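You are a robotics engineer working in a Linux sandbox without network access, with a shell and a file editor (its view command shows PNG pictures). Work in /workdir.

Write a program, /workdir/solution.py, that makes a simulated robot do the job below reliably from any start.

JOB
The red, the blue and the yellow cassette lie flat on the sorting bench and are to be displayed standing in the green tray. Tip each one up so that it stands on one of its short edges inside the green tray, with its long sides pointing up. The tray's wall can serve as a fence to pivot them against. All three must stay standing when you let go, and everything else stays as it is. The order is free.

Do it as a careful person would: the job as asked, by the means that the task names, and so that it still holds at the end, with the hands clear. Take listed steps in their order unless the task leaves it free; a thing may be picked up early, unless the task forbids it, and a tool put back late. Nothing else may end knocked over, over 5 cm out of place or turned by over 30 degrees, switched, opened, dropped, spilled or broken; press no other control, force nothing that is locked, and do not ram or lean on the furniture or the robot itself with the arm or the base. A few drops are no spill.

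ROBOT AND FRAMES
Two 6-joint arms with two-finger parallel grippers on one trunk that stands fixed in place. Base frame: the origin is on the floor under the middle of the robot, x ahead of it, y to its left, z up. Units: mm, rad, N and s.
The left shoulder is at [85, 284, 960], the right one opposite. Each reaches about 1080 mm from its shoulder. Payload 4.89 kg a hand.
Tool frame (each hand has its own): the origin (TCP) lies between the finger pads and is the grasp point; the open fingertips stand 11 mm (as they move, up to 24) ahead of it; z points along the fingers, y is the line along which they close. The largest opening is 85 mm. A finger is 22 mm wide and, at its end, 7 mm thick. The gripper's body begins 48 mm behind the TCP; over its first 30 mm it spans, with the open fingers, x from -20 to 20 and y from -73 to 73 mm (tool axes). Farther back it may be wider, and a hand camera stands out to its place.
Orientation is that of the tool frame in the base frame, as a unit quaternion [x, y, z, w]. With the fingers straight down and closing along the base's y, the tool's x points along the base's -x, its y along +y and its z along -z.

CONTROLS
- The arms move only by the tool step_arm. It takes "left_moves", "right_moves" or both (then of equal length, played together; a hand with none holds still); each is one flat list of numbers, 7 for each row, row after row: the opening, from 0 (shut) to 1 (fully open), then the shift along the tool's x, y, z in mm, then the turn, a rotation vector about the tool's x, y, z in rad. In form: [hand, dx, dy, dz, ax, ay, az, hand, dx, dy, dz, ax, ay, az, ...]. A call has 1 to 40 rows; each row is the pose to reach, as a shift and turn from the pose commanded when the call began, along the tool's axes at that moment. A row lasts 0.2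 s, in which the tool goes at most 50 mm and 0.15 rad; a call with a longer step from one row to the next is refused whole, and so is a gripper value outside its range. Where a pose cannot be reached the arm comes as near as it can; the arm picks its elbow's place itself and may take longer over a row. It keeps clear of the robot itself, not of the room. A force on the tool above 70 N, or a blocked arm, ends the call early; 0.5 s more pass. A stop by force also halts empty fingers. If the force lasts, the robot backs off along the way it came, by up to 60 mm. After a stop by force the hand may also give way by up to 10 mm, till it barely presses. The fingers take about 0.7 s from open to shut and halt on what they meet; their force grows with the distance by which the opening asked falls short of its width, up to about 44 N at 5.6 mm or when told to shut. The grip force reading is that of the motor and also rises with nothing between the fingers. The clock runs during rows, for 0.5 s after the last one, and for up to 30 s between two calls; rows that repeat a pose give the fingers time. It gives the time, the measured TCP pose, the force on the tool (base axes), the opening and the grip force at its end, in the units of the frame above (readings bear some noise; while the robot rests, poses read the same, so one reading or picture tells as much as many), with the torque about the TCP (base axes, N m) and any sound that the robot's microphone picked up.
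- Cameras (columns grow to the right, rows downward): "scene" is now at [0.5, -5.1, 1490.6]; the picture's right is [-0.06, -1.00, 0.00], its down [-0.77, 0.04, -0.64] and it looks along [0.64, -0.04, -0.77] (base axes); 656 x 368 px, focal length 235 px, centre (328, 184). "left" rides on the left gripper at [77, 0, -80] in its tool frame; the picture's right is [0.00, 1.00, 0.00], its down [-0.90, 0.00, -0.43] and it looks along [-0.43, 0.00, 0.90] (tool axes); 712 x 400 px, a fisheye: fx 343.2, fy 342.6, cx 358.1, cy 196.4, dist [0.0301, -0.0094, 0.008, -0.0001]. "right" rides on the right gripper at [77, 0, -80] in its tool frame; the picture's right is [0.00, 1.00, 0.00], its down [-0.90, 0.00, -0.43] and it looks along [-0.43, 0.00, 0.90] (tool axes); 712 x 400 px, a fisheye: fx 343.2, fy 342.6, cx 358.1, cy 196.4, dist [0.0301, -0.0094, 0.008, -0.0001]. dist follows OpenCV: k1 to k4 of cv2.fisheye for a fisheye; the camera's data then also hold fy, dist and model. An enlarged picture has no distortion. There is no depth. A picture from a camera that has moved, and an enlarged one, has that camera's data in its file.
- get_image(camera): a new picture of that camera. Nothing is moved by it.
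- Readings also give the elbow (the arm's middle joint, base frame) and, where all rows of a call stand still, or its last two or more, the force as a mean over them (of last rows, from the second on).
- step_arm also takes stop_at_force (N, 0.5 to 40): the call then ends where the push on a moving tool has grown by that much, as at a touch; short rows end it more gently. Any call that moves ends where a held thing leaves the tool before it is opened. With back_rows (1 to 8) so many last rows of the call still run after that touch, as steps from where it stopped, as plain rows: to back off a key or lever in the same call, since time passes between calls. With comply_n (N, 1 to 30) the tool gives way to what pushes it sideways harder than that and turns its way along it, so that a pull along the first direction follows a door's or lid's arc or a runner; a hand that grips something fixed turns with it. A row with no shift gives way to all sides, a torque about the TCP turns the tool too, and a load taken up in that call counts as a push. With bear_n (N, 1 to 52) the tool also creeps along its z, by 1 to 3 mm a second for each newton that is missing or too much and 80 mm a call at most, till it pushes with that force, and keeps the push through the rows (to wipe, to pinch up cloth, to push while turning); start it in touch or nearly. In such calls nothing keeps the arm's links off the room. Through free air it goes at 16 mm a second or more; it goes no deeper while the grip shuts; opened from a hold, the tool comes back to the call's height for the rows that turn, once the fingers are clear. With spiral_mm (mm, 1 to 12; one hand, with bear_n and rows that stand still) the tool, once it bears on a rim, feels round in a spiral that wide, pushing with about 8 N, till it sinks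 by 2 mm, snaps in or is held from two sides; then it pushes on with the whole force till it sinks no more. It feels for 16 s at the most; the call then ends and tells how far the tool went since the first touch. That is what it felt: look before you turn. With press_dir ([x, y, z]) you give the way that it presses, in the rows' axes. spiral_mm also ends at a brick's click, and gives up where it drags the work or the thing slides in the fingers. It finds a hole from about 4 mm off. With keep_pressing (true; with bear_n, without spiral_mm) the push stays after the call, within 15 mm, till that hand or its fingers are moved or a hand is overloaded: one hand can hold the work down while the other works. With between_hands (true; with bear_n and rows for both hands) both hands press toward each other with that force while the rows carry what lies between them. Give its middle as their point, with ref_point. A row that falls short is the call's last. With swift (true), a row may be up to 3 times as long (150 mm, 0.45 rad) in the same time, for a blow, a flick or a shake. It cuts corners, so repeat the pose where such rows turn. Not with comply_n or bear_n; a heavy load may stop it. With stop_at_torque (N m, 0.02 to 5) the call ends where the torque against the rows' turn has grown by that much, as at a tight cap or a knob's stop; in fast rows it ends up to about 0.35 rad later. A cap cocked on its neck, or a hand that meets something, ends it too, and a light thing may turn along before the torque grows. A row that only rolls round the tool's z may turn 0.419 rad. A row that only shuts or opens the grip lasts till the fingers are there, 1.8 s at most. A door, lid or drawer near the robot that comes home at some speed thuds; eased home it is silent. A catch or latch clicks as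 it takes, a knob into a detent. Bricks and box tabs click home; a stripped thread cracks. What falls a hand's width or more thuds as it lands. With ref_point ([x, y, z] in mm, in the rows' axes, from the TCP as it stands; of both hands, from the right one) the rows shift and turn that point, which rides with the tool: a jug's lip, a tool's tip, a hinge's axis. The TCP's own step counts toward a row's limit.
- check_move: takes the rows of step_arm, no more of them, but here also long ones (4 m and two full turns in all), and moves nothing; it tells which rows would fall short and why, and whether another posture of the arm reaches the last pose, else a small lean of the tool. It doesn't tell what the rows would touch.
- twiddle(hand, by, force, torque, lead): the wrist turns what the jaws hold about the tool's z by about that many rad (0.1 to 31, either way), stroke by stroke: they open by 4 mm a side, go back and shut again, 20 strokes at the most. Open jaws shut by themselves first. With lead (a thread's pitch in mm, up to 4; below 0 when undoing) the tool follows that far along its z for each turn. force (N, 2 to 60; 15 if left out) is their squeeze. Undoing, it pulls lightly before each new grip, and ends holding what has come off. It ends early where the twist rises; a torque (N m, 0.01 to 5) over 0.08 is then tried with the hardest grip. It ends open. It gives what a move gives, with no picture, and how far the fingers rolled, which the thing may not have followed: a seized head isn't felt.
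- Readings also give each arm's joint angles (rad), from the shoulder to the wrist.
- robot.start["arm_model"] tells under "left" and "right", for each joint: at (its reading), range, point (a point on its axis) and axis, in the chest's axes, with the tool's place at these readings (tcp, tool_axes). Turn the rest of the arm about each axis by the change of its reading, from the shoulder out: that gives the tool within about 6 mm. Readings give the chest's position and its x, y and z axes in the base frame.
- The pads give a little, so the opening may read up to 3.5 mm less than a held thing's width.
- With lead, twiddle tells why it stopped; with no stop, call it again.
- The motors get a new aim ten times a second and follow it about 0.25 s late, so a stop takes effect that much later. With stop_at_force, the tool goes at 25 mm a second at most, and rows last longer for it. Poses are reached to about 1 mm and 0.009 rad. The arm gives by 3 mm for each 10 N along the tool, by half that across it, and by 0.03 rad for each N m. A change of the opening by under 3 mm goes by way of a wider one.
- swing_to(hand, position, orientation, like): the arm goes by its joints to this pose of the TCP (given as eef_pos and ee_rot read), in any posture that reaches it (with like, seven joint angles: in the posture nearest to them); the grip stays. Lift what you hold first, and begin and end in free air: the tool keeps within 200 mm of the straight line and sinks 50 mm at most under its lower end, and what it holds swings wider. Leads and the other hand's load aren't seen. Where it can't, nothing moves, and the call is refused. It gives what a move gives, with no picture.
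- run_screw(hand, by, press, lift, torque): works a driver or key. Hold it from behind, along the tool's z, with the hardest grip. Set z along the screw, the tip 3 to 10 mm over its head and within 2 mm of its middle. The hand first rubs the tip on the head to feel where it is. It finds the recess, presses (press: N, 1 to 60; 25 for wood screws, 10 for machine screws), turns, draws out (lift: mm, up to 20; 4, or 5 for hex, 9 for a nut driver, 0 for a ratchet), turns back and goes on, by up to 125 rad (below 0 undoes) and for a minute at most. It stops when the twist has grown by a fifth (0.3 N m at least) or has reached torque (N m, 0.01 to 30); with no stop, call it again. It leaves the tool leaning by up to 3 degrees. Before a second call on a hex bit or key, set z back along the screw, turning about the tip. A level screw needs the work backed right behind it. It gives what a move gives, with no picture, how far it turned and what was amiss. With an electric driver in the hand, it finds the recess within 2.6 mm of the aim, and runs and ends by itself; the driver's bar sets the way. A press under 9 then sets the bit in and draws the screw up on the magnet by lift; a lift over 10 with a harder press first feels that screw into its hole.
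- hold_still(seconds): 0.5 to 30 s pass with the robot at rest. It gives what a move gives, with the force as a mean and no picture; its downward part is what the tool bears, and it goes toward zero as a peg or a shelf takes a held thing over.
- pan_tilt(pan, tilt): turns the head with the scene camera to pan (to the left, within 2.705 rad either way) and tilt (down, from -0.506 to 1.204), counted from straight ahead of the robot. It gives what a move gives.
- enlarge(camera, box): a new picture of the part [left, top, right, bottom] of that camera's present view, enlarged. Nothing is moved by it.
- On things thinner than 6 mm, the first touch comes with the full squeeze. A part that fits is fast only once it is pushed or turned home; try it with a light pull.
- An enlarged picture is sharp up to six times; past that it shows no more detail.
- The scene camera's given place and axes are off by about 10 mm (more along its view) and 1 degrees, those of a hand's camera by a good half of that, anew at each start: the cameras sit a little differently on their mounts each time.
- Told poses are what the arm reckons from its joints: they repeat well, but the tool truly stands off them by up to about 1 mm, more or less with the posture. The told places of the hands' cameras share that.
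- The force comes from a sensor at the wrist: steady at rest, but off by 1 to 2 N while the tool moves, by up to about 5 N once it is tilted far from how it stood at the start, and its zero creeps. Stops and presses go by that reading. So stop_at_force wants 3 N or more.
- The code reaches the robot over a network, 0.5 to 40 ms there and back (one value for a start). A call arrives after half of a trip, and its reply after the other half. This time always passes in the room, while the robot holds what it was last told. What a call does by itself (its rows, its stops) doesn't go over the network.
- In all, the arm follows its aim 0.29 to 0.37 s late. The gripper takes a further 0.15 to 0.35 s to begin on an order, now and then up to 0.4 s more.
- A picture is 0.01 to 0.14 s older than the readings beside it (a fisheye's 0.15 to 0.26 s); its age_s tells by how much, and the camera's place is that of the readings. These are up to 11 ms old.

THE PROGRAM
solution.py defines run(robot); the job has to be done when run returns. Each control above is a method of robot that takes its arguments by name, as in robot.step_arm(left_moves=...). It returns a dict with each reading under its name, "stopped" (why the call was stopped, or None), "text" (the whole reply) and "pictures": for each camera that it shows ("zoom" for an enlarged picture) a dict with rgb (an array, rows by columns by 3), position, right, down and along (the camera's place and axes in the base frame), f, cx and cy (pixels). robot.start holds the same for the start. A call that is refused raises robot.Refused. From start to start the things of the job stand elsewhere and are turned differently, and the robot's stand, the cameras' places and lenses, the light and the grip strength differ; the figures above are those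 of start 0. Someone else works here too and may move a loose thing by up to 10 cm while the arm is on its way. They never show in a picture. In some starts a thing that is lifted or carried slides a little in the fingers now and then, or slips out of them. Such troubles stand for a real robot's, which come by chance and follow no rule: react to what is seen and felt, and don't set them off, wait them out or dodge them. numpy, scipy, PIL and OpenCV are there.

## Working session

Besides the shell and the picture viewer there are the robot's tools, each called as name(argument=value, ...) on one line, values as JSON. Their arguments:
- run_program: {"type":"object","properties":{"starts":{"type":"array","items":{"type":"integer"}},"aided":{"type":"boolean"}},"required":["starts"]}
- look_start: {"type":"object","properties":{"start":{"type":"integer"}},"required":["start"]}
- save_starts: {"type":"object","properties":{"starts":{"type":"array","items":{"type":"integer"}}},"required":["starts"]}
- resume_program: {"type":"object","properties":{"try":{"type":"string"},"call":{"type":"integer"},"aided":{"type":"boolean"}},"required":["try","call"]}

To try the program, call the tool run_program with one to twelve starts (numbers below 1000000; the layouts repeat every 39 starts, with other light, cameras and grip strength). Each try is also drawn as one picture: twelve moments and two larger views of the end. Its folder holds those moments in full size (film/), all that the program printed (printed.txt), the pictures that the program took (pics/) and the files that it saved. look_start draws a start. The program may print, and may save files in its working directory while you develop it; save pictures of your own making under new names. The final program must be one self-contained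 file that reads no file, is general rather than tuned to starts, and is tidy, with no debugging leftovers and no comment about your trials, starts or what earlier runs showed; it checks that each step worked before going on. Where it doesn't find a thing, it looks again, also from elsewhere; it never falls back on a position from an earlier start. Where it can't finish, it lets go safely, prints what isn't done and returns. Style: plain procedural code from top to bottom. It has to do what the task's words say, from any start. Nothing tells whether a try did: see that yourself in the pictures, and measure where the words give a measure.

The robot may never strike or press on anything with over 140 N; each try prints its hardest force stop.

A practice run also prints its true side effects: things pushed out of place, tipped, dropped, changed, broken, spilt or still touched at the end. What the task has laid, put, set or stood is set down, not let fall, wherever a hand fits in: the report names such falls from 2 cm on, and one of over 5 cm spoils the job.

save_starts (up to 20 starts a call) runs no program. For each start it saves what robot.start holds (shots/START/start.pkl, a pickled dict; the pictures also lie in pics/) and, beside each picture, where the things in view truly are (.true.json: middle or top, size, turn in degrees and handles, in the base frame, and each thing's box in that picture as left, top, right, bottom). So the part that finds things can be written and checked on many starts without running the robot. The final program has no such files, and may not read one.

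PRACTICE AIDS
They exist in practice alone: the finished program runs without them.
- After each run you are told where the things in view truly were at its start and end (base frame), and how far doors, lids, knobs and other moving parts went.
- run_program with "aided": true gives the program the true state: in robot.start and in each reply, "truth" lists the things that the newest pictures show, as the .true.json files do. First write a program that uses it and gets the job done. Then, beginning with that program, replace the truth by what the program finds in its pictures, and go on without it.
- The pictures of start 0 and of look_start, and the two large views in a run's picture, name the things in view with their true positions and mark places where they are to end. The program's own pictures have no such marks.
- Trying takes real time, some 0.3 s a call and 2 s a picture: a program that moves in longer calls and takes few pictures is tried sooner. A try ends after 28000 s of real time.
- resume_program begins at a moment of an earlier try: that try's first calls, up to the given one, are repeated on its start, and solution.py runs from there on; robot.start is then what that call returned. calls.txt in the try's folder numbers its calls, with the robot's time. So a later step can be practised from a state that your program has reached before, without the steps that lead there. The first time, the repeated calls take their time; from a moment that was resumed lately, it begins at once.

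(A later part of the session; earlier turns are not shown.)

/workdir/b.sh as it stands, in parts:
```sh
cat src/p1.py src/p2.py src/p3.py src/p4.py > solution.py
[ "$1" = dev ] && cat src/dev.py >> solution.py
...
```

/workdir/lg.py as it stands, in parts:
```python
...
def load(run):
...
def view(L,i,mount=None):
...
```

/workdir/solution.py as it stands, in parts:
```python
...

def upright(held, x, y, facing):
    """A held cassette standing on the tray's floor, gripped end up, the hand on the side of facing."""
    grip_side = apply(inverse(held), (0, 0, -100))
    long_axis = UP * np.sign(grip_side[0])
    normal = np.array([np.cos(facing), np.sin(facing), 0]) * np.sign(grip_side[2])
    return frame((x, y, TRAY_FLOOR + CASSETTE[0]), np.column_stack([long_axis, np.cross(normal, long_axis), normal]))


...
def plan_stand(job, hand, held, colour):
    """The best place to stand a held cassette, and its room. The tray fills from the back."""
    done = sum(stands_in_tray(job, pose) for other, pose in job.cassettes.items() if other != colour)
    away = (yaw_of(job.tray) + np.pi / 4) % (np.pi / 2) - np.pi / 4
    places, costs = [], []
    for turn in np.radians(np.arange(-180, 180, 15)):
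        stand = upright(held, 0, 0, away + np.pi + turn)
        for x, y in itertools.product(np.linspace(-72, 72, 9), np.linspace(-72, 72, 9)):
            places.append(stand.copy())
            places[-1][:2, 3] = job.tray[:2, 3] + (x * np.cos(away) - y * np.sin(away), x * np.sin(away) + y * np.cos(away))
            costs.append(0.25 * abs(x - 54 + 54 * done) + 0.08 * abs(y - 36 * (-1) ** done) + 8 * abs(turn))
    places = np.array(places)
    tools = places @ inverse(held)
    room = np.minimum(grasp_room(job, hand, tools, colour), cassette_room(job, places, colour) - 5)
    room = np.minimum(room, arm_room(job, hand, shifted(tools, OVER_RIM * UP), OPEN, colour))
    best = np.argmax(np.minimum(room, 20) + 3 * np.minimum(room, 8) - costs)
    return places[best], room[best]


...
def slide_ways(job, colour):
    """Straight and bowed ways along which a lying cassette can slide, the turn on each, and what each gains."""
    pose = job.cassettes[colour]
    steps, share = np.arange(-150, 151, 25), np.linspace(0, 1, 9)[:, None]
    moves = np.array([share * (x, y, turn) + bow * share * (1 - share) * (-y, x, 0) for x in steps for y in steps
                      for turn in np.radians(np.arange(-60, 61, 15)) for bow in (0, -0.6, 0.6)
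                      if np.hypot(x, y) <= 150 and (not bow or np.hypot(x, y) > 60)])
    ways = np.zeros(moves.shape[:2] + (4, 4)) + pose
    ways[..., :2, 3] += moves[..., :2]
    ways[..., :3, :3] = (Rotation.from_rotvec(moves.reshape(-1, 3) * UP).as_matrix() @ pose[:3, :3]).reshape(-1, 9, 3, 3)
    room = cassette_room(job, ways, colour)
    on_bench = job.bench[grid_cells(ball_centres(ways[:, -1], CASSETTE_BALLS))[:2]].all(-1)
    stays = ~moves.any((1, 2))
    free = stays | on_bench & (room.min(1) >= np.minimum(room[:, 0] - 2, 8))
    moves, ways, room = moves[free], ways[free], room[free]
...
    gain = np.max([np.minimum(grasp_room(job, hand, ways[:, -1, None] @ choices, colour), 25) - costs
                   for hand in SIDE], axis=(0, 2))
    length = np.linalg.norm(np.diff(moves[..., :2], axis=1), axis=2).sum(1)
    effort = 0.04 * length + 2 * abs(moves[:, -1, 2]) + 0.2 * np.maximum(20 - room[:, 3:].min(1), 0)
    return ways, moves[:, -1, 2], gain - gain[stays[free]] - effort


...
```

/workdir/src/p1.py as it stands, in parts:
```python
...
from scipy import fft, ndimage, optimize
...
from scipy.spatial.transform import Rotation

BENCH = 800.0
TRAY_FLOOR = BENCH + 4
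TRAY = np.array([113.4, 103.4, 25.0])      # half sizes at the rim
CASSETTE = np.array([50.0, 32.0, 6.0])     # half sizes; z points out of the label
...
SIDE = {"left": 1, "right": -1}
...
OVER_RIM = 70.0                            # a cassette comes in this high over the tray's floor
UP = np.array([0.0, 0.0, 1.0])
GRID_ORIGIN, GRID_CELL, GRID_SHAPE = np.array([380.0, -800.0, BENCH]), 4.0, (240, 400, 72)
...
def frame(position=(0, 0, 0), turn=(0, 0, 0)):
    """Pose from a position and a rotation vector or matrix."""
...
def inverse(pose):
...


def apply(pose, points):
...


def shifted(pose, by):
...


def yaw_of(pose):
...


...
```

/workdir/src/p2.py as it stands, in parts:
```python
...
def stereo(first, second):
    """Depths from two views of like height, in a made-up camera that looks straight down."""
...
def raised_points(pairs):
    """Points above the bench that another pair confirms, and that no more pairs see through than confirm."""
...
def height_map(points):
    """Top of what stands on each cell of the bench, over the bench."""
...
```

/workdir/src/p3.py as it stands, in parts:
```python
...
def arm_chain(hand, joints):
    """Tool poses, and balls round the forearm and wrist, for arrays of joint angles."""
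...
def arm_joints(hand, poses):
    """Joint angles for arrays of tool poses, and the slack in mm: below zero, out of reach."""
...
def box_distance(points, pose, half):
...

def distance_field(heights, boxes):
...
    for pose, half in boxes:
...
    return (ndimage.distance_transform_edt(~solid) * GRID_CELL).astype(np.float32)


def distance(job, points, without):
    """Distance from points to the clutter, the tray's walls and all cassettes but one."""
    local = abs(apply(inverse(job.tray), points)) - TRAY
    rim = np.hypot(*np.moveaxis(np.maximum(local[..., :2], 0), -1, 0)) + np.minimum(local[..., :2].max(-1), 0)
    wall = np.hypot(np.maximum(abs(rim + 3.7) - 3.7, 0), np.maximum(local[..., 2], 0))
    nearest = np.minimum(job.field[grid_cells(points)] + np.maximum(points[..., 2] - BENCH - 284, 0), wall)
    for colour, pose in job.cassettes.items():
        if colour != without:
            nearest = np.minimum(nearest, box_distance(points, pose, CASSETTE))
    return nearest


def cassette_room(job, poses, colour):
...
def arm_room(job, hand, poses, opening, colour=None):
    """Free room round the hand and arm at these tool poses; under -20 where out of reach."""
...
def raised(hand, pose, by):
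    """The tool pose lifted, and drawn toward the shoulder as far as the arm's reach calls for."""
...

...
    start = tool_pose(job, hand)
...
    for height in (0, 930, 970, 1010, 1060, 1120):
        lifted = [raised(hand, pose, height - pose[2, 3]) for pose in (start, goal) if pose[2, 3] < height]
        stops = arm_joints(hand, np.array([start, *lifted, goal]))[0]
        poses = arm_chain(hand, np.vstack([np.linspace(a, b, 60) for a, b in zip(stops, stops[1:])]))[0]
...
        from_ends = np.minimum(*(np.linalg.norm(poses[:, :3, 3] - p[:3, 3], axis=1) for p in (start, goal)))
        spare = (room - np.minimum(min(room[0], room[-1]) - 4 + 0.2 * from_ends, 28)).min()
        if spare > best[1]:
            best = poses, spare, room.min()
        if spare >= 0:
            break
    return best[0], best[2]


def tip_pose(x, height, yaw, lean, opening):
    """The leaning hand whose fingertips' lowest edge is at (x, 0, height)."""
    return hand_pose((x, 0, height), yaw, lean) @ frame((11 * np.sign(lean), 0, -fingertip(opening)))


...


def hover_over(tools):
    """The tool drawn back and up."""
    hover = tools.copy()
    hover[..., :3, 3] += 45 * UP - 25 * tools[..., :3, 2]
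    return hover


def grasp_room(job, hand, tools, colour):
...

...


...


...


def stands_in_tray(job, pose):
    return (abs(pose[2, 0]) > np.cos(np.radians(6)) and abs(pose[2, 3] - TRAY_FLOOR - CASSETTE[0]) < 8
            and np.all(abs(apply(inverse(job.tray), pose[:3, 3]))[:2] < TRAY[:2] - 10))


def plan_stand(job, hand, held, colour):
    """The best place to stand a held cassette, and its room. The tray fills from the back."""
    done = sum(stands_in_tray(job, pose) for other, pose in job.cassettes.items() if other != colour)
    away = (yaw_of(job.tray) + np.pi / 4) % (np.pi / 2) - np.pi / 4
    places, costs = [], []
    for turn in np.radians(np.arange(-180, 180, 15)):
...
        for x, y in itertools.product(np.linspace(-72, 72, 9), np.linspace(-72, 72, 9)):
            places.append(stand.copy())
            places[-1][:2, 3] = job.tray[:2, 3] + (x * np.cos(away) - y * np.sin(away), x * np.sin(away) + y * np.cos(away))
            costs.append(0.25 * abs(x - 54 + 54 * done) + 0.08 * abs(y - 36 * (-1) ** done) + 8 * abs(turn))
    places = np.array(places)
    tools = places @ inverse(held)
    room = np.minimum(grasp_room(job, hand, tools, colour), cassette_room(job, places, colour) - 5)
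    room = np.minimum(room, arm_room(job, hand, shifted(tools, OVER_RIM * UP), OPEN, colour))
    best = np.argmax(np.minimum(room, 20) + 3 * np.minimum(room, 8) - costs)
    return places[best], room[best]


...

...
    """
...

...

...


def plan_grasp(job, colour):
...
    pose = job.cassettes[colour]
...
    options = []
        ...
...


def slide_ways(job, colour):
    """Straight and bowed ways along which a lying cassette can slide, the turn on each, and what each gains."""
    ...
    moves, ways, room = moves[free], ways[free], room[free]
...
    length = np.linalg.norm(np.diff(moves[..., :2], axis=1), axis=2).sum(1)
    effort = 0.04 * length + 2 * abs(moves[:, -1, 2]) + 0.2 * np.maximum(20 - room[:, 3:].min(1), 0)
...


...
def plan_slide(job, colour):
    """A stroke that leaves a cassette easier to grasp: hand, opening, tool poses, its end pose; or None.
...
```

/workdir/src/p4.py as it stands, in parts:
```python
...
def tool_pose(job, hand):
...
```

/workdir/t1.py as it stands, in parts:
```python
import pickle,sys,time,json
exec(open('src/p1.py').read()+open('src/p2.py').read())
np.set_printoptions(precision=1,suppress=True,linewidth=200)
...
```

```bash
cd /workdir && python3 - <<'EOF'
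p=open('src/p3.py').read()

old=p[p.index("def distance_field"):p.index("def distance(job")]
new='''def distance_field(heights, boxes):
    """Distance from each grid point to the clutter, leaving out the boxes (pose, half sizes) and thin specks."""
    cells = np.argwhere(GRID_CELL * np.arange(GRID_SHAPE[2]) < heights[..., None])
    for pose, half in boxes:
        cells = cells[box_distance(GRID_ORIGIN + GRID_CELL * cells, pose, half) > 11]
    solid = np.zeros(GRID_SHAPE, bool)
    solid[tuple(cells.T)] = True
    wide, bulky = (ndimage.binary_opening(solid.any(2), np.ones((size, size))) for size in (2, 6))
    solid &= np.where(heights < 15, bulky, wide)[..., None]
    return (ndimage.distance_transform_edt(~solid) * GRID_CELL).astype(np.float32)


'''
p=p.replace(old,new)

old=p[p.index("def plan_path"):p.index("def tip_pose")]
new='''def plan_path(job, hand, goal):
    """Poses of the empty hand along the lowest way through joint space that keeps clear, and its room."""
    start = tool_pose(job, hand)
    best = None, -np.inf, None
    for height in (0, 930, 970, 1010, 1060, 1120):
        lifted = [raised(hand, pose, height - pose[2, 3]) for pose in (start, goal) if pose[2, 3] < height]
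        stops = arm_joints(hand, np.array([start, *lifted, goal]))[0]
        poses = arm_chain(hand, np.vstack([np.linspace(a, b, 60) for a, b in zip(stops, stops[1:])]))[0]
        room = np.minimum(arm_room(job, hand, poses, job.opening[hand]), poses[:, 2, 3] - BENCH - 60)
        from_ends = np.minimum(*(np.linalg.norm(poses[:, :3, 3] - p[:3, 3], axis=1) for p in (start, goal)))
        spare = (room - np.minimum(min(room[0], room[-1]) - 4 + 0.2 * from_ends, 28)).min()
        if spare > best[1]:
            best = poses, spare, room.min()
        if spare >= 0:
            break
    return best[0], best[2]


'''
p=p.replace(old,new)

old=p[p.index("def grasp_choices"):p.index("def hover_over")]
new='''def grasp_choices(leans, insets):
    """Tool poses in a cassette's frame that grip it across its width, by end, and a cost for each."""
    ways = list(itertools.product(leans, insets))
    choices = [[frame(turn=UP * end) @ tip_pose(-inset, 1.3 - CASSETTE[2], 0, np.radians(lean), 2 * CASSETTE[1])
                for lean, inset in ways] for end in (0, np.pi)]
    return np.array(choices), np.array([0.3 * abs(lean - 45) + 0.25 * abs(inset - 24) for lean, inset in ways])


'''
p=p.replace(old,new)

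old=p[p.index("def upright"):p.index("def stands_in_tray")]
new='''def facing_hand(held):
    """The half turn, if any, that points a held cassette's x to its free end and its z to the hand."""
    x, _, z = np.sign(apply(inverse(held), (0, 0, -100)))
    return np.diag([-x, -x * z, z, 1])


def tipped(held, edge, heading, pitch):
    """Poses of a held cassette that is tipped up by pitch about the lower edge of its free end."""
    edge, heading, pitch = np.reshape(edge, (-1, 3)), np.ravel(heading), np.ravel(pitch)
    poses = np.tile(np.eye(4), (len(edge), 1, 1))
    poses[:, :3, :3] = Rotation.from_euler("ZY", np.column_stack([heading, pitch])).as_matrix()
    poses[:, :3, 3] = edge
    return poses @ frame(CASSETTE * (-1, 0, 1)) @ facing_hand(held)


def tipping(held, pose):
    """The edge, heading and pitch that tipped() takes to come closest to a pose."""
    pose = pose @ facing_hand(held)
    return apply(pose, CASSETTE * (1, 0, -1)), np.arctan2(-pose[0, 1], pose[1, 1]), np.arctan2(-pose[2, 0], pose[2, 2])


'''
p=p.replace(old,new)

p=p.replace('''        stand = upright(held, 0, 0, away + np.pi + turn)
''','''        stand = tipped(held, TRAY_FLOOR * UP, away + np.pi + turn, np.pi / 2)[0]
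''')

old=p[p.index("def plan_grasp"):p.index("def slide_ways")]
new='''def plan_carry(job, hand, colour, held, start, goal):
    """Tool poses that take a held cassette from start to upright at goal, their least room and their cost.

    The pads barely overlap a flat cassette, so it is tipped up as early and as low as reach and room allow.
    The search runs over the distance gone, the height, the pitch and the heading.
    """
    (edge, heading, pitch), (last_edge, last_heading, _) = tipping(held, start), tipping(held, goal)
    turn = (last_heading - heading) % (2 * np.pi)
    shares = np.linspace(0, 1, int(np.linalg.norm(last_edge[:2] - edge[:2]) / 35) + 2)
    heights = np.union1d(edge[2] + 1.5, last_edge[2] + np.array([-50, -25, 0, 28, 58, 90]))
    pitches = np.linspace(pitch, np.pi / 2, int(abs(np.pi / 2 - pitch) / 0.265) + 2)
    turns = [np.linspace(a, b, int((b - a) / 0.38) + 1, endpoint=False) for a, b in ((0, turn), (turn, 2 * np.pi))]
    share, height, pitch, heading = np.meshgrid(shares, heights, pitches, heading + np.hstack(turns), indexing="ij")
    edges = edge + share[..., None] * (last_edge - edge)
    edges[..., 2] = height
    poses = tipped(held, edges, heading, pitch)
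    tools = poses @ inverse(held)
    nodes = np.arange(len(poses)).reshape(share.shape)

    lowest = poses[:, 2, 3] - abs(poses[:, 2, :3]) @ CASSETTE - BENCH
    on_the_spot = np.isin(nodes, nodes[0, ..., 0]).ravel()
    room = np.minimum(arm_room(job, hand, tools, 2 * CASSETTE[1], colour), cassette_room(job, poses, colour))
    room = np.minimum(room, np.where(on_the_spot & (lowest > -1), 30, 2 * lowest + 8))
    below = poses[:, :3, 3] * (1, 1, 0) + (BENCH + 8) * UP
    over_things = np.minimum(distance(job, below, colour), box_distance(below, job.tray, TRAY)) < 45
    risk = (0.1 + np.cos(pitch.ravel()) ** 2) * (1 + np.maximum(lowest, 0) / 40 * (1 + 2 * over_things))
    cost = risk + 0.01 * np.maximum(24 - room, 0) ** 2 + np.maximum(7 - room, 0) ** 2

    here, there = [], []
    for step in itertools.product((-1, 0, 1), repeat=4):
        if step > (0, 0, 0, 0):
            inside = tuple(slice(max(-d, 0), n - max(d, 0)) for d, n in zip(step[:3], nodes.shape))
            here.append(nodes[inside].ravel())
            there.append(np.roll(nodes, np.negative(step), (0, 1, 2, 3))[inside].ravel())
    here, there = np.hstack(here), np.hstack(there)
    wrist = arm_joints(hand, tools)[0][:, 5]
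    seconds = 0.02 + np.hypot(np.linalg.norm(tools[here, :3, 3] - tools[there, :3, 3], axis=1) / 175,
                              np.linalg.norm(tools[here, :3, :3] - tools[there, :3, :3], axis=(1, 2)))
    weights = seconds * (cost[here] + cost[there]) / 2 + 1e5 * (abs(wrist[here] - wrist[there]) > 2)
    first = nodes[0, np.searchsorted(heights, edge[2] + 1.5), 0, 0]
    totals, before = csgraph.dijkstra(csr_matrix((weights, (here, there)), (len(poses),) * 2), False, first, True)
    way = [nodes[-1, np.searchsorted(heights, last_edge[2]), -1, len(turns[0])]]
    while way[-1] != first:
        way.append(before[way[-1]])
    return tools[way[::-1]], room[way[:-1]].min(), totals[way[0]]


def plan_grasp(job, colour):
    """The hand and tool pose that serve best for the grasp, the carry and the tray, and the least room of these."""
    pose = job.cassettes[colour]
    choices, costs = grasp_choices((25, 30, 35, 40, 45, 50), (15, 24, 31))
    options = []
    for hand, tools in itertools.product(SIDE, pose @ choices):
        room = grasp_room(job, hand, tools, colour)
        score = np.minimum(room, 20) + 3 * np.minimum(room, 8) - costs + 0.01 * SIDE[hand] * pose[1, 3]
        for failed_hand, failed in job.failed:
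            score -= 15 * (failed_hand == hand) * (abs(tools - failed)[:, :3].max((1, 2)) < 8)
        best = np.argmax(score)
        options.append((score[best], hand, tools[best], room[best]))
    best = (-np.inf, None, None, None)
    for score, hand, tool, room in sorted(options, key=lambda option: -option[0]):
        if score > best[0] and room > -5:
            held = inverse(tool) @ pose
            place, in_tray = plan_stand(job, hand, held, colour)
            _, on_the_way, cost = plan_carry(job, hand, colour, held, pose, shifted(place, OVER_RIM * UP))
            score -= 0.5 * max(15 - in_tray, 0) + 3 * max(8 - in_tray, 0) + 1.5 * cost
            room = min(room, in_tray + 4, on_the_way + 4)
        elif best[1]:
            continue
        if score > best[0]:
            best = score, hand, tool, room
    return best[1:]


'''
p=p.replace(old,new)
p=p.replace('''    choices, costs = grasp_choices((30, 38, 45), (25,), (0,))
    gain = np.max([np.minimum(grasp_room(job, hand, ways[:, -1, None] @ choices, colour), 25) - costs
                   for hand in SIDE], axis=(0, 2))
''','''    choices, costs = grasp_choices((30, 38, 45), (24,))
    gain = np.max([np.minimum(grasp_room(job, hand, ways[:, -1, None, None] @ choices, colour), 25) - costs
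                   for hand in SIDE], axis=(0, 2, 3))
    gain -= 3 * np.maximum(12 - cassette_room(job, shifted(ways[:, -1], 30 * UP), colour), 0)
''')
open('src/p3.py','w').write(p)
p=open('src/p1.py').read()
p=p.replace("from scipy.spatial","from scipy.sparse import csgraph, csr_matrix\nfrom scipy.spatial")
open('src/p1.py','w').write(p)
EOF
cat > t13.py <<'EOF'
from lg import *
import os
def rebuild(run):
    f=f'runs/{run}/H.npy'
    L=load(run); job=L['job']
    if not os.path.exists(f):
        V=[view(L,i,job.mount[L['views'][i]['hand']]) for i in range(26)]
        rows=[V[:6],V[6:13],V[13:19],V[19:]]
        np.save(f,height_map(raised_points([stereo(a,b) for r in rows for a,b in zip(r,r[1:])])))
    H=np.load(f)
    job.field=distance_field(H,[(job.tray,TRAY)]+[(p,CASSETTE) for p in job.cassettes.values()])
    return job,H
if __name__=='__main__':
  for run in sys.argv[1:]:
    job,H=rebuild(run); print(run)
    for c in sorted(job.cassettes,key=lambda c:-job.cassettes[c][0,3]):
        for k in range(4):
            t=time.time();hand,tool,room=plan_grasp(job,c)
            p=job.cassettes[c]
            print('  ',c[0],p[:2,3].round(),round(np.degrees(yaw_of(p))),hand[0],'lean',round(np.degrees(np.arcsin(tool[2,0]))),'yaw',round(np.degrees(yaw_of(tool))),'room',round(room,1),'t',round(time.time()-t,1),end=' ')
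            if room>=9: break
            b=plan_slide(job,c)
            if b is None: print('no slide',end=' ');break
            print('slide',b[0][0],b[1]); job.cassettes[c]=b[3]
        held=inverse(tool)@job.cassettes[c]
        pl,r=plan_stand(job,hand,held,c)
        W,rm,cost=plan_carry(job,hand,c,held,job.cassettes[c],shifted(pl,OVER_RIM*UP)); job.cassettes[c]=pl
        print('cost',round(cost,1),'room',round(rm),' '.join(f"{np.degrees(tipping(held,w@held)[2]):.0f}/{tipping(held,w@held)[0][2]-800:.0f}" for w in W[:11]),len(W))
EOF
python3 t13.py 009_start0 009_start1 009_start2 009_start3 009_start5 009_start6 009_start8 008_start4 008_start20 008_start21
```

```text
009_start0
   y [903.  26.] -83 r lean 45 yaw 97 room 11.9 t 0.3 cost 9.1 room 11 -0/2 15/24 30/24 30/49 45/74 60/74 75/74 90/74 90/49 90/74 10
   b [ 758. -251.] -153 r lean 45 yaw 27 room 25.2 t 0.4 cost 2.9 room 21 -0/2 15/2 30/2 45/2 60/2 75/24 75/24 90/24 90/24 90/24 90/24 17
   r [731. 487.] -69 l lean 45 yaw -69 room 27.0 t 1.5 cost 2.7 room 23 -0/2 15/2 30/2 45/2 60/2 75/2 90/24 90/24 90/24 90/24 90/24 18
009_start1
   y [974. -13.] 15 l lean 30 yaw 15 room 2.0 t 0.2 slide r 70
   y [1024.  -88.] -15 r lean 30 yaw -15 room 15.9 t 0.3 cost 13.4 room 14 0/2 0/24 15/24 15/49 15/49 30/49 30/74 30/74 45/49 45/24 60/24 24
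   b [ 785. -363.] 170 r lean 25 yaw 170 room 21.2 t 0.4 cost 2.5 room 23 -0/2 15/2 30/2 45/2 60/2 75/2 90/24 90/24 90/49 90/74 90/74 15
   r [655. 264.] 165 l lean 45 yaw 165 room 25.7 t 0.7 cost 2.2 room 25 0/2 15/2 30/2 45/2 60/2 75/2 90/24 90/24 90/24 90/24 90/24 15
009_start2
   y [954. -42.] 7 l lean 25 yaw 7 room 15.9 t 0.2 cost 15.4 room 17 0/2 0/24 15/49 15/49 15/74 30/74 45/74 60/74 75/74 90/74 90/74 18
   b [ 816. -424.] 104 r lean 45 yaw -76 room 27.0 t 0.5 cost 2.6 room 23 -0/2 15/2 30/2 45/2 60/1 75/2 90/24 90/24 90/24 90/24 90/24 18
   r [768. 245.] 143 l lean 45 yaw -37 room 27.0 t 0.4 cost 2.8 room 23 0/2 15/2 30/2 45/2 60/2 75/24 90/24 90/49 90/24 90/24 90/24 17
009_start3
   y [1086. -160.] -164 r lean 35 yaw 16 room -23.8 t 0.0 slide r 20
   y [1086. -210.] -164 r lean 30 yaw 16 room 9.0 t 0.3 cost 22.3 room 21 0/2 0/24 0/49 0/74 0/74 0/74 0/74 0/74 0/49 15/24 30/24 23
   b [ 841. -195.] 100 r lean 25 yaw -80 room 17.6 t 0.8 cost 2.7 room 23 0/2 15/2 30/2 45/2 60/2 75/24 90/24 90/24 90/24 90/24 90/49 16
   r [733. 227.] 163 l lean 45 yaw -17 room 27.0 t 0.3 cost 3.2 room 23 -0/2 15/2 30/2 45/2 60/24 75/24 75/24 90/49 90/49 90/24 90/49 17
009_start5
   y [986. -35.] 175 r lean 40 yaw -5 room -1.0 t 0.8 slide r 70
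   y [ 961. -110.] 145 r lean 45 yaw -35 room 26.6 t 0.8 cost 4.0 room 24 0/2 15/24 30/24 45/24 45/24 60/24 75/24 90/24 90/24 90/24 90/24 17
   b [ 730. -376.] -112 r lean 45 yaw 68 room 27.0 t 1.2 cost 2.6 room 23 -0/2 15/2 30/2 45/2 60/2 75/2 90/24 90/24 90/24 90/49 90/74 16
   r [712. 374.] 65 l lean 45 yaw 65 room 27.0 t 1.2 cost 2.5 room 23 0/2 15/2 30/2 45/2 60/2 75/2 90/24 90/24 90/24 90/24 90/24 17
009_start6
   y [992. -38.] 84 r lean 50 yaw 84 room -25.0 t 0.0 slide r 20
   y [942. -63.] 84 r lean 45 yaw 84 room 20.0 t 0.3 cost 4.2 room 16 -0/2 15/24 30/24 45/24 60/24 75/24 90/24 90/24 90/49 90/74 90/74 12
   b [ 748. -441.] 3 r lean 45 yaw 3 room 26.0 t 0.9 cost 2.9 room 23 -0/2 15/2 30/2 45/2 60/2 75/24 90/24 90/24 90/24 90/24 90/24 18
   r [725. 459.] -152 l lean 45 yaw -152 room 26.0 t 1.1 cost 2.4 room 23 -0/2 15/2 30/2 45/2 60/2 75/2 90/24 90/24 90/24 90/24 90/24 19
009_start8
   y [1072. -113.] -154 r lean 35 yaw 26 room 7.5 t 0.3 slide r 20
   y [1047.  -63.] -154 r lean 45 yaw 26 room 15.0 t 0.3 cost 7.0 room 11 -0/2 15/24 15/24 15/24 30/24 30/24 30/24 45/24 45/24 45/2 60/24 17
   b [ 813. -283.] -12 r lean 45 yaw -12 room 27.0 t 0.4 cost 3.1 room 23 -0/2 15/2 30/2 45/2 60/24 75/24 90/24 90/24 90/24 90/24 90/24 18
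   r [733. 254.] -91 l lean 45 yaw -91 room 26.5 t 0.3 cost 3.0 room 22 0/2 15/2 30/1 45/2 60/2 75/24 75/49 90/74 90/74 90/74 90/49 14
008_start4
   y [1071. -218.] -121 r lean 45 yaw 59 room -17.0 t 0.0 slide r 20
   y [1021.  -93.] -121 r lean 35 yaw 59 room 18.0 t 0.2 cost 14.0 room 14 -0/2 -0/24 -0/24 15/24 15/24 30/49 30/74 30/74 45/74 60/74 75/74 14
   b [ 775. -396.] 111 r lean 45 yaw 111 room 26.0 t 0.7 cost 2.4 room 23 -0/2 15/2 30/2 45/2 60/2 75/2 90/24 90/24 90/24 90/24 90/49 15
   r [758. 191.] -132 l lean 45 yaw -132 room 26.0 t 0.2 cost 2.2 room 23 -0/2 15/2 30/2 45/2 60/2 75/1 90/24 90/49 90/74 90/74 90/74 13
008_start20
   y [1097. -202.] -75 r lean 30 yaw -75 room -172.4 t 0.0 slide r 20
   y [ 997. -127.] -75 l lean 50 yaw -75 room -52.6 t 0.0 slide r 70
   y [ 997. -152.] -45 r lean 40 yaw -45 room 21.5 t 0.3 cost 11.7 room 24 -0/2 15/24 15/24 15/49 30/49 30/74 30/74 45/74 60/74 75/74 90/74 15
   b [ 696. -262.] -179 r lean 45 yaw -179 room 27.0 t 0.3 cost 2.2 room 23 0/2 15/2 30/2 45/2 60/2 75/2 90/24 90/49 90/74 90/74 90/74 13
   r [683. 363.] -139 l lean 45 yaw -139 room 27.0 t 0.8 cost 2.4 room 23 -0/2 15/2 30/2 45/2 60/2 75/2 90/24 90/24 90/24 90/24 90/49 16
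008_start21
   r [935. 289.] 111 l lean 45 yaw -69 room 26.6 t 0.3 cost 2.6 room 25 -0/2 15/2 30/2 45/2 60/24 75/24 90/24 90/24 90/24 90/24 90/49 14
   y [ 874. -164.] -149 r lean 25 yaw 31 room -2.0 t 0.3 slide r 70
   y [ 849. -114.] -104 l lean 45 yaw -104 room 21.3 t 0.4 cost 5.3 room 17 0/2 0/24 0/49 0/74 15/49 30/24 45/24 60/24 75/24 90/24 90/24 17
   b [559. -21.] 8 r lean 45 yaw 8 room 27.0 t 1.3 cost 3.1 room 23 0/2 15/2 30/2 45/2 60/2 75/2 90/24 90/24 90/24 90/24 90/24 21
```

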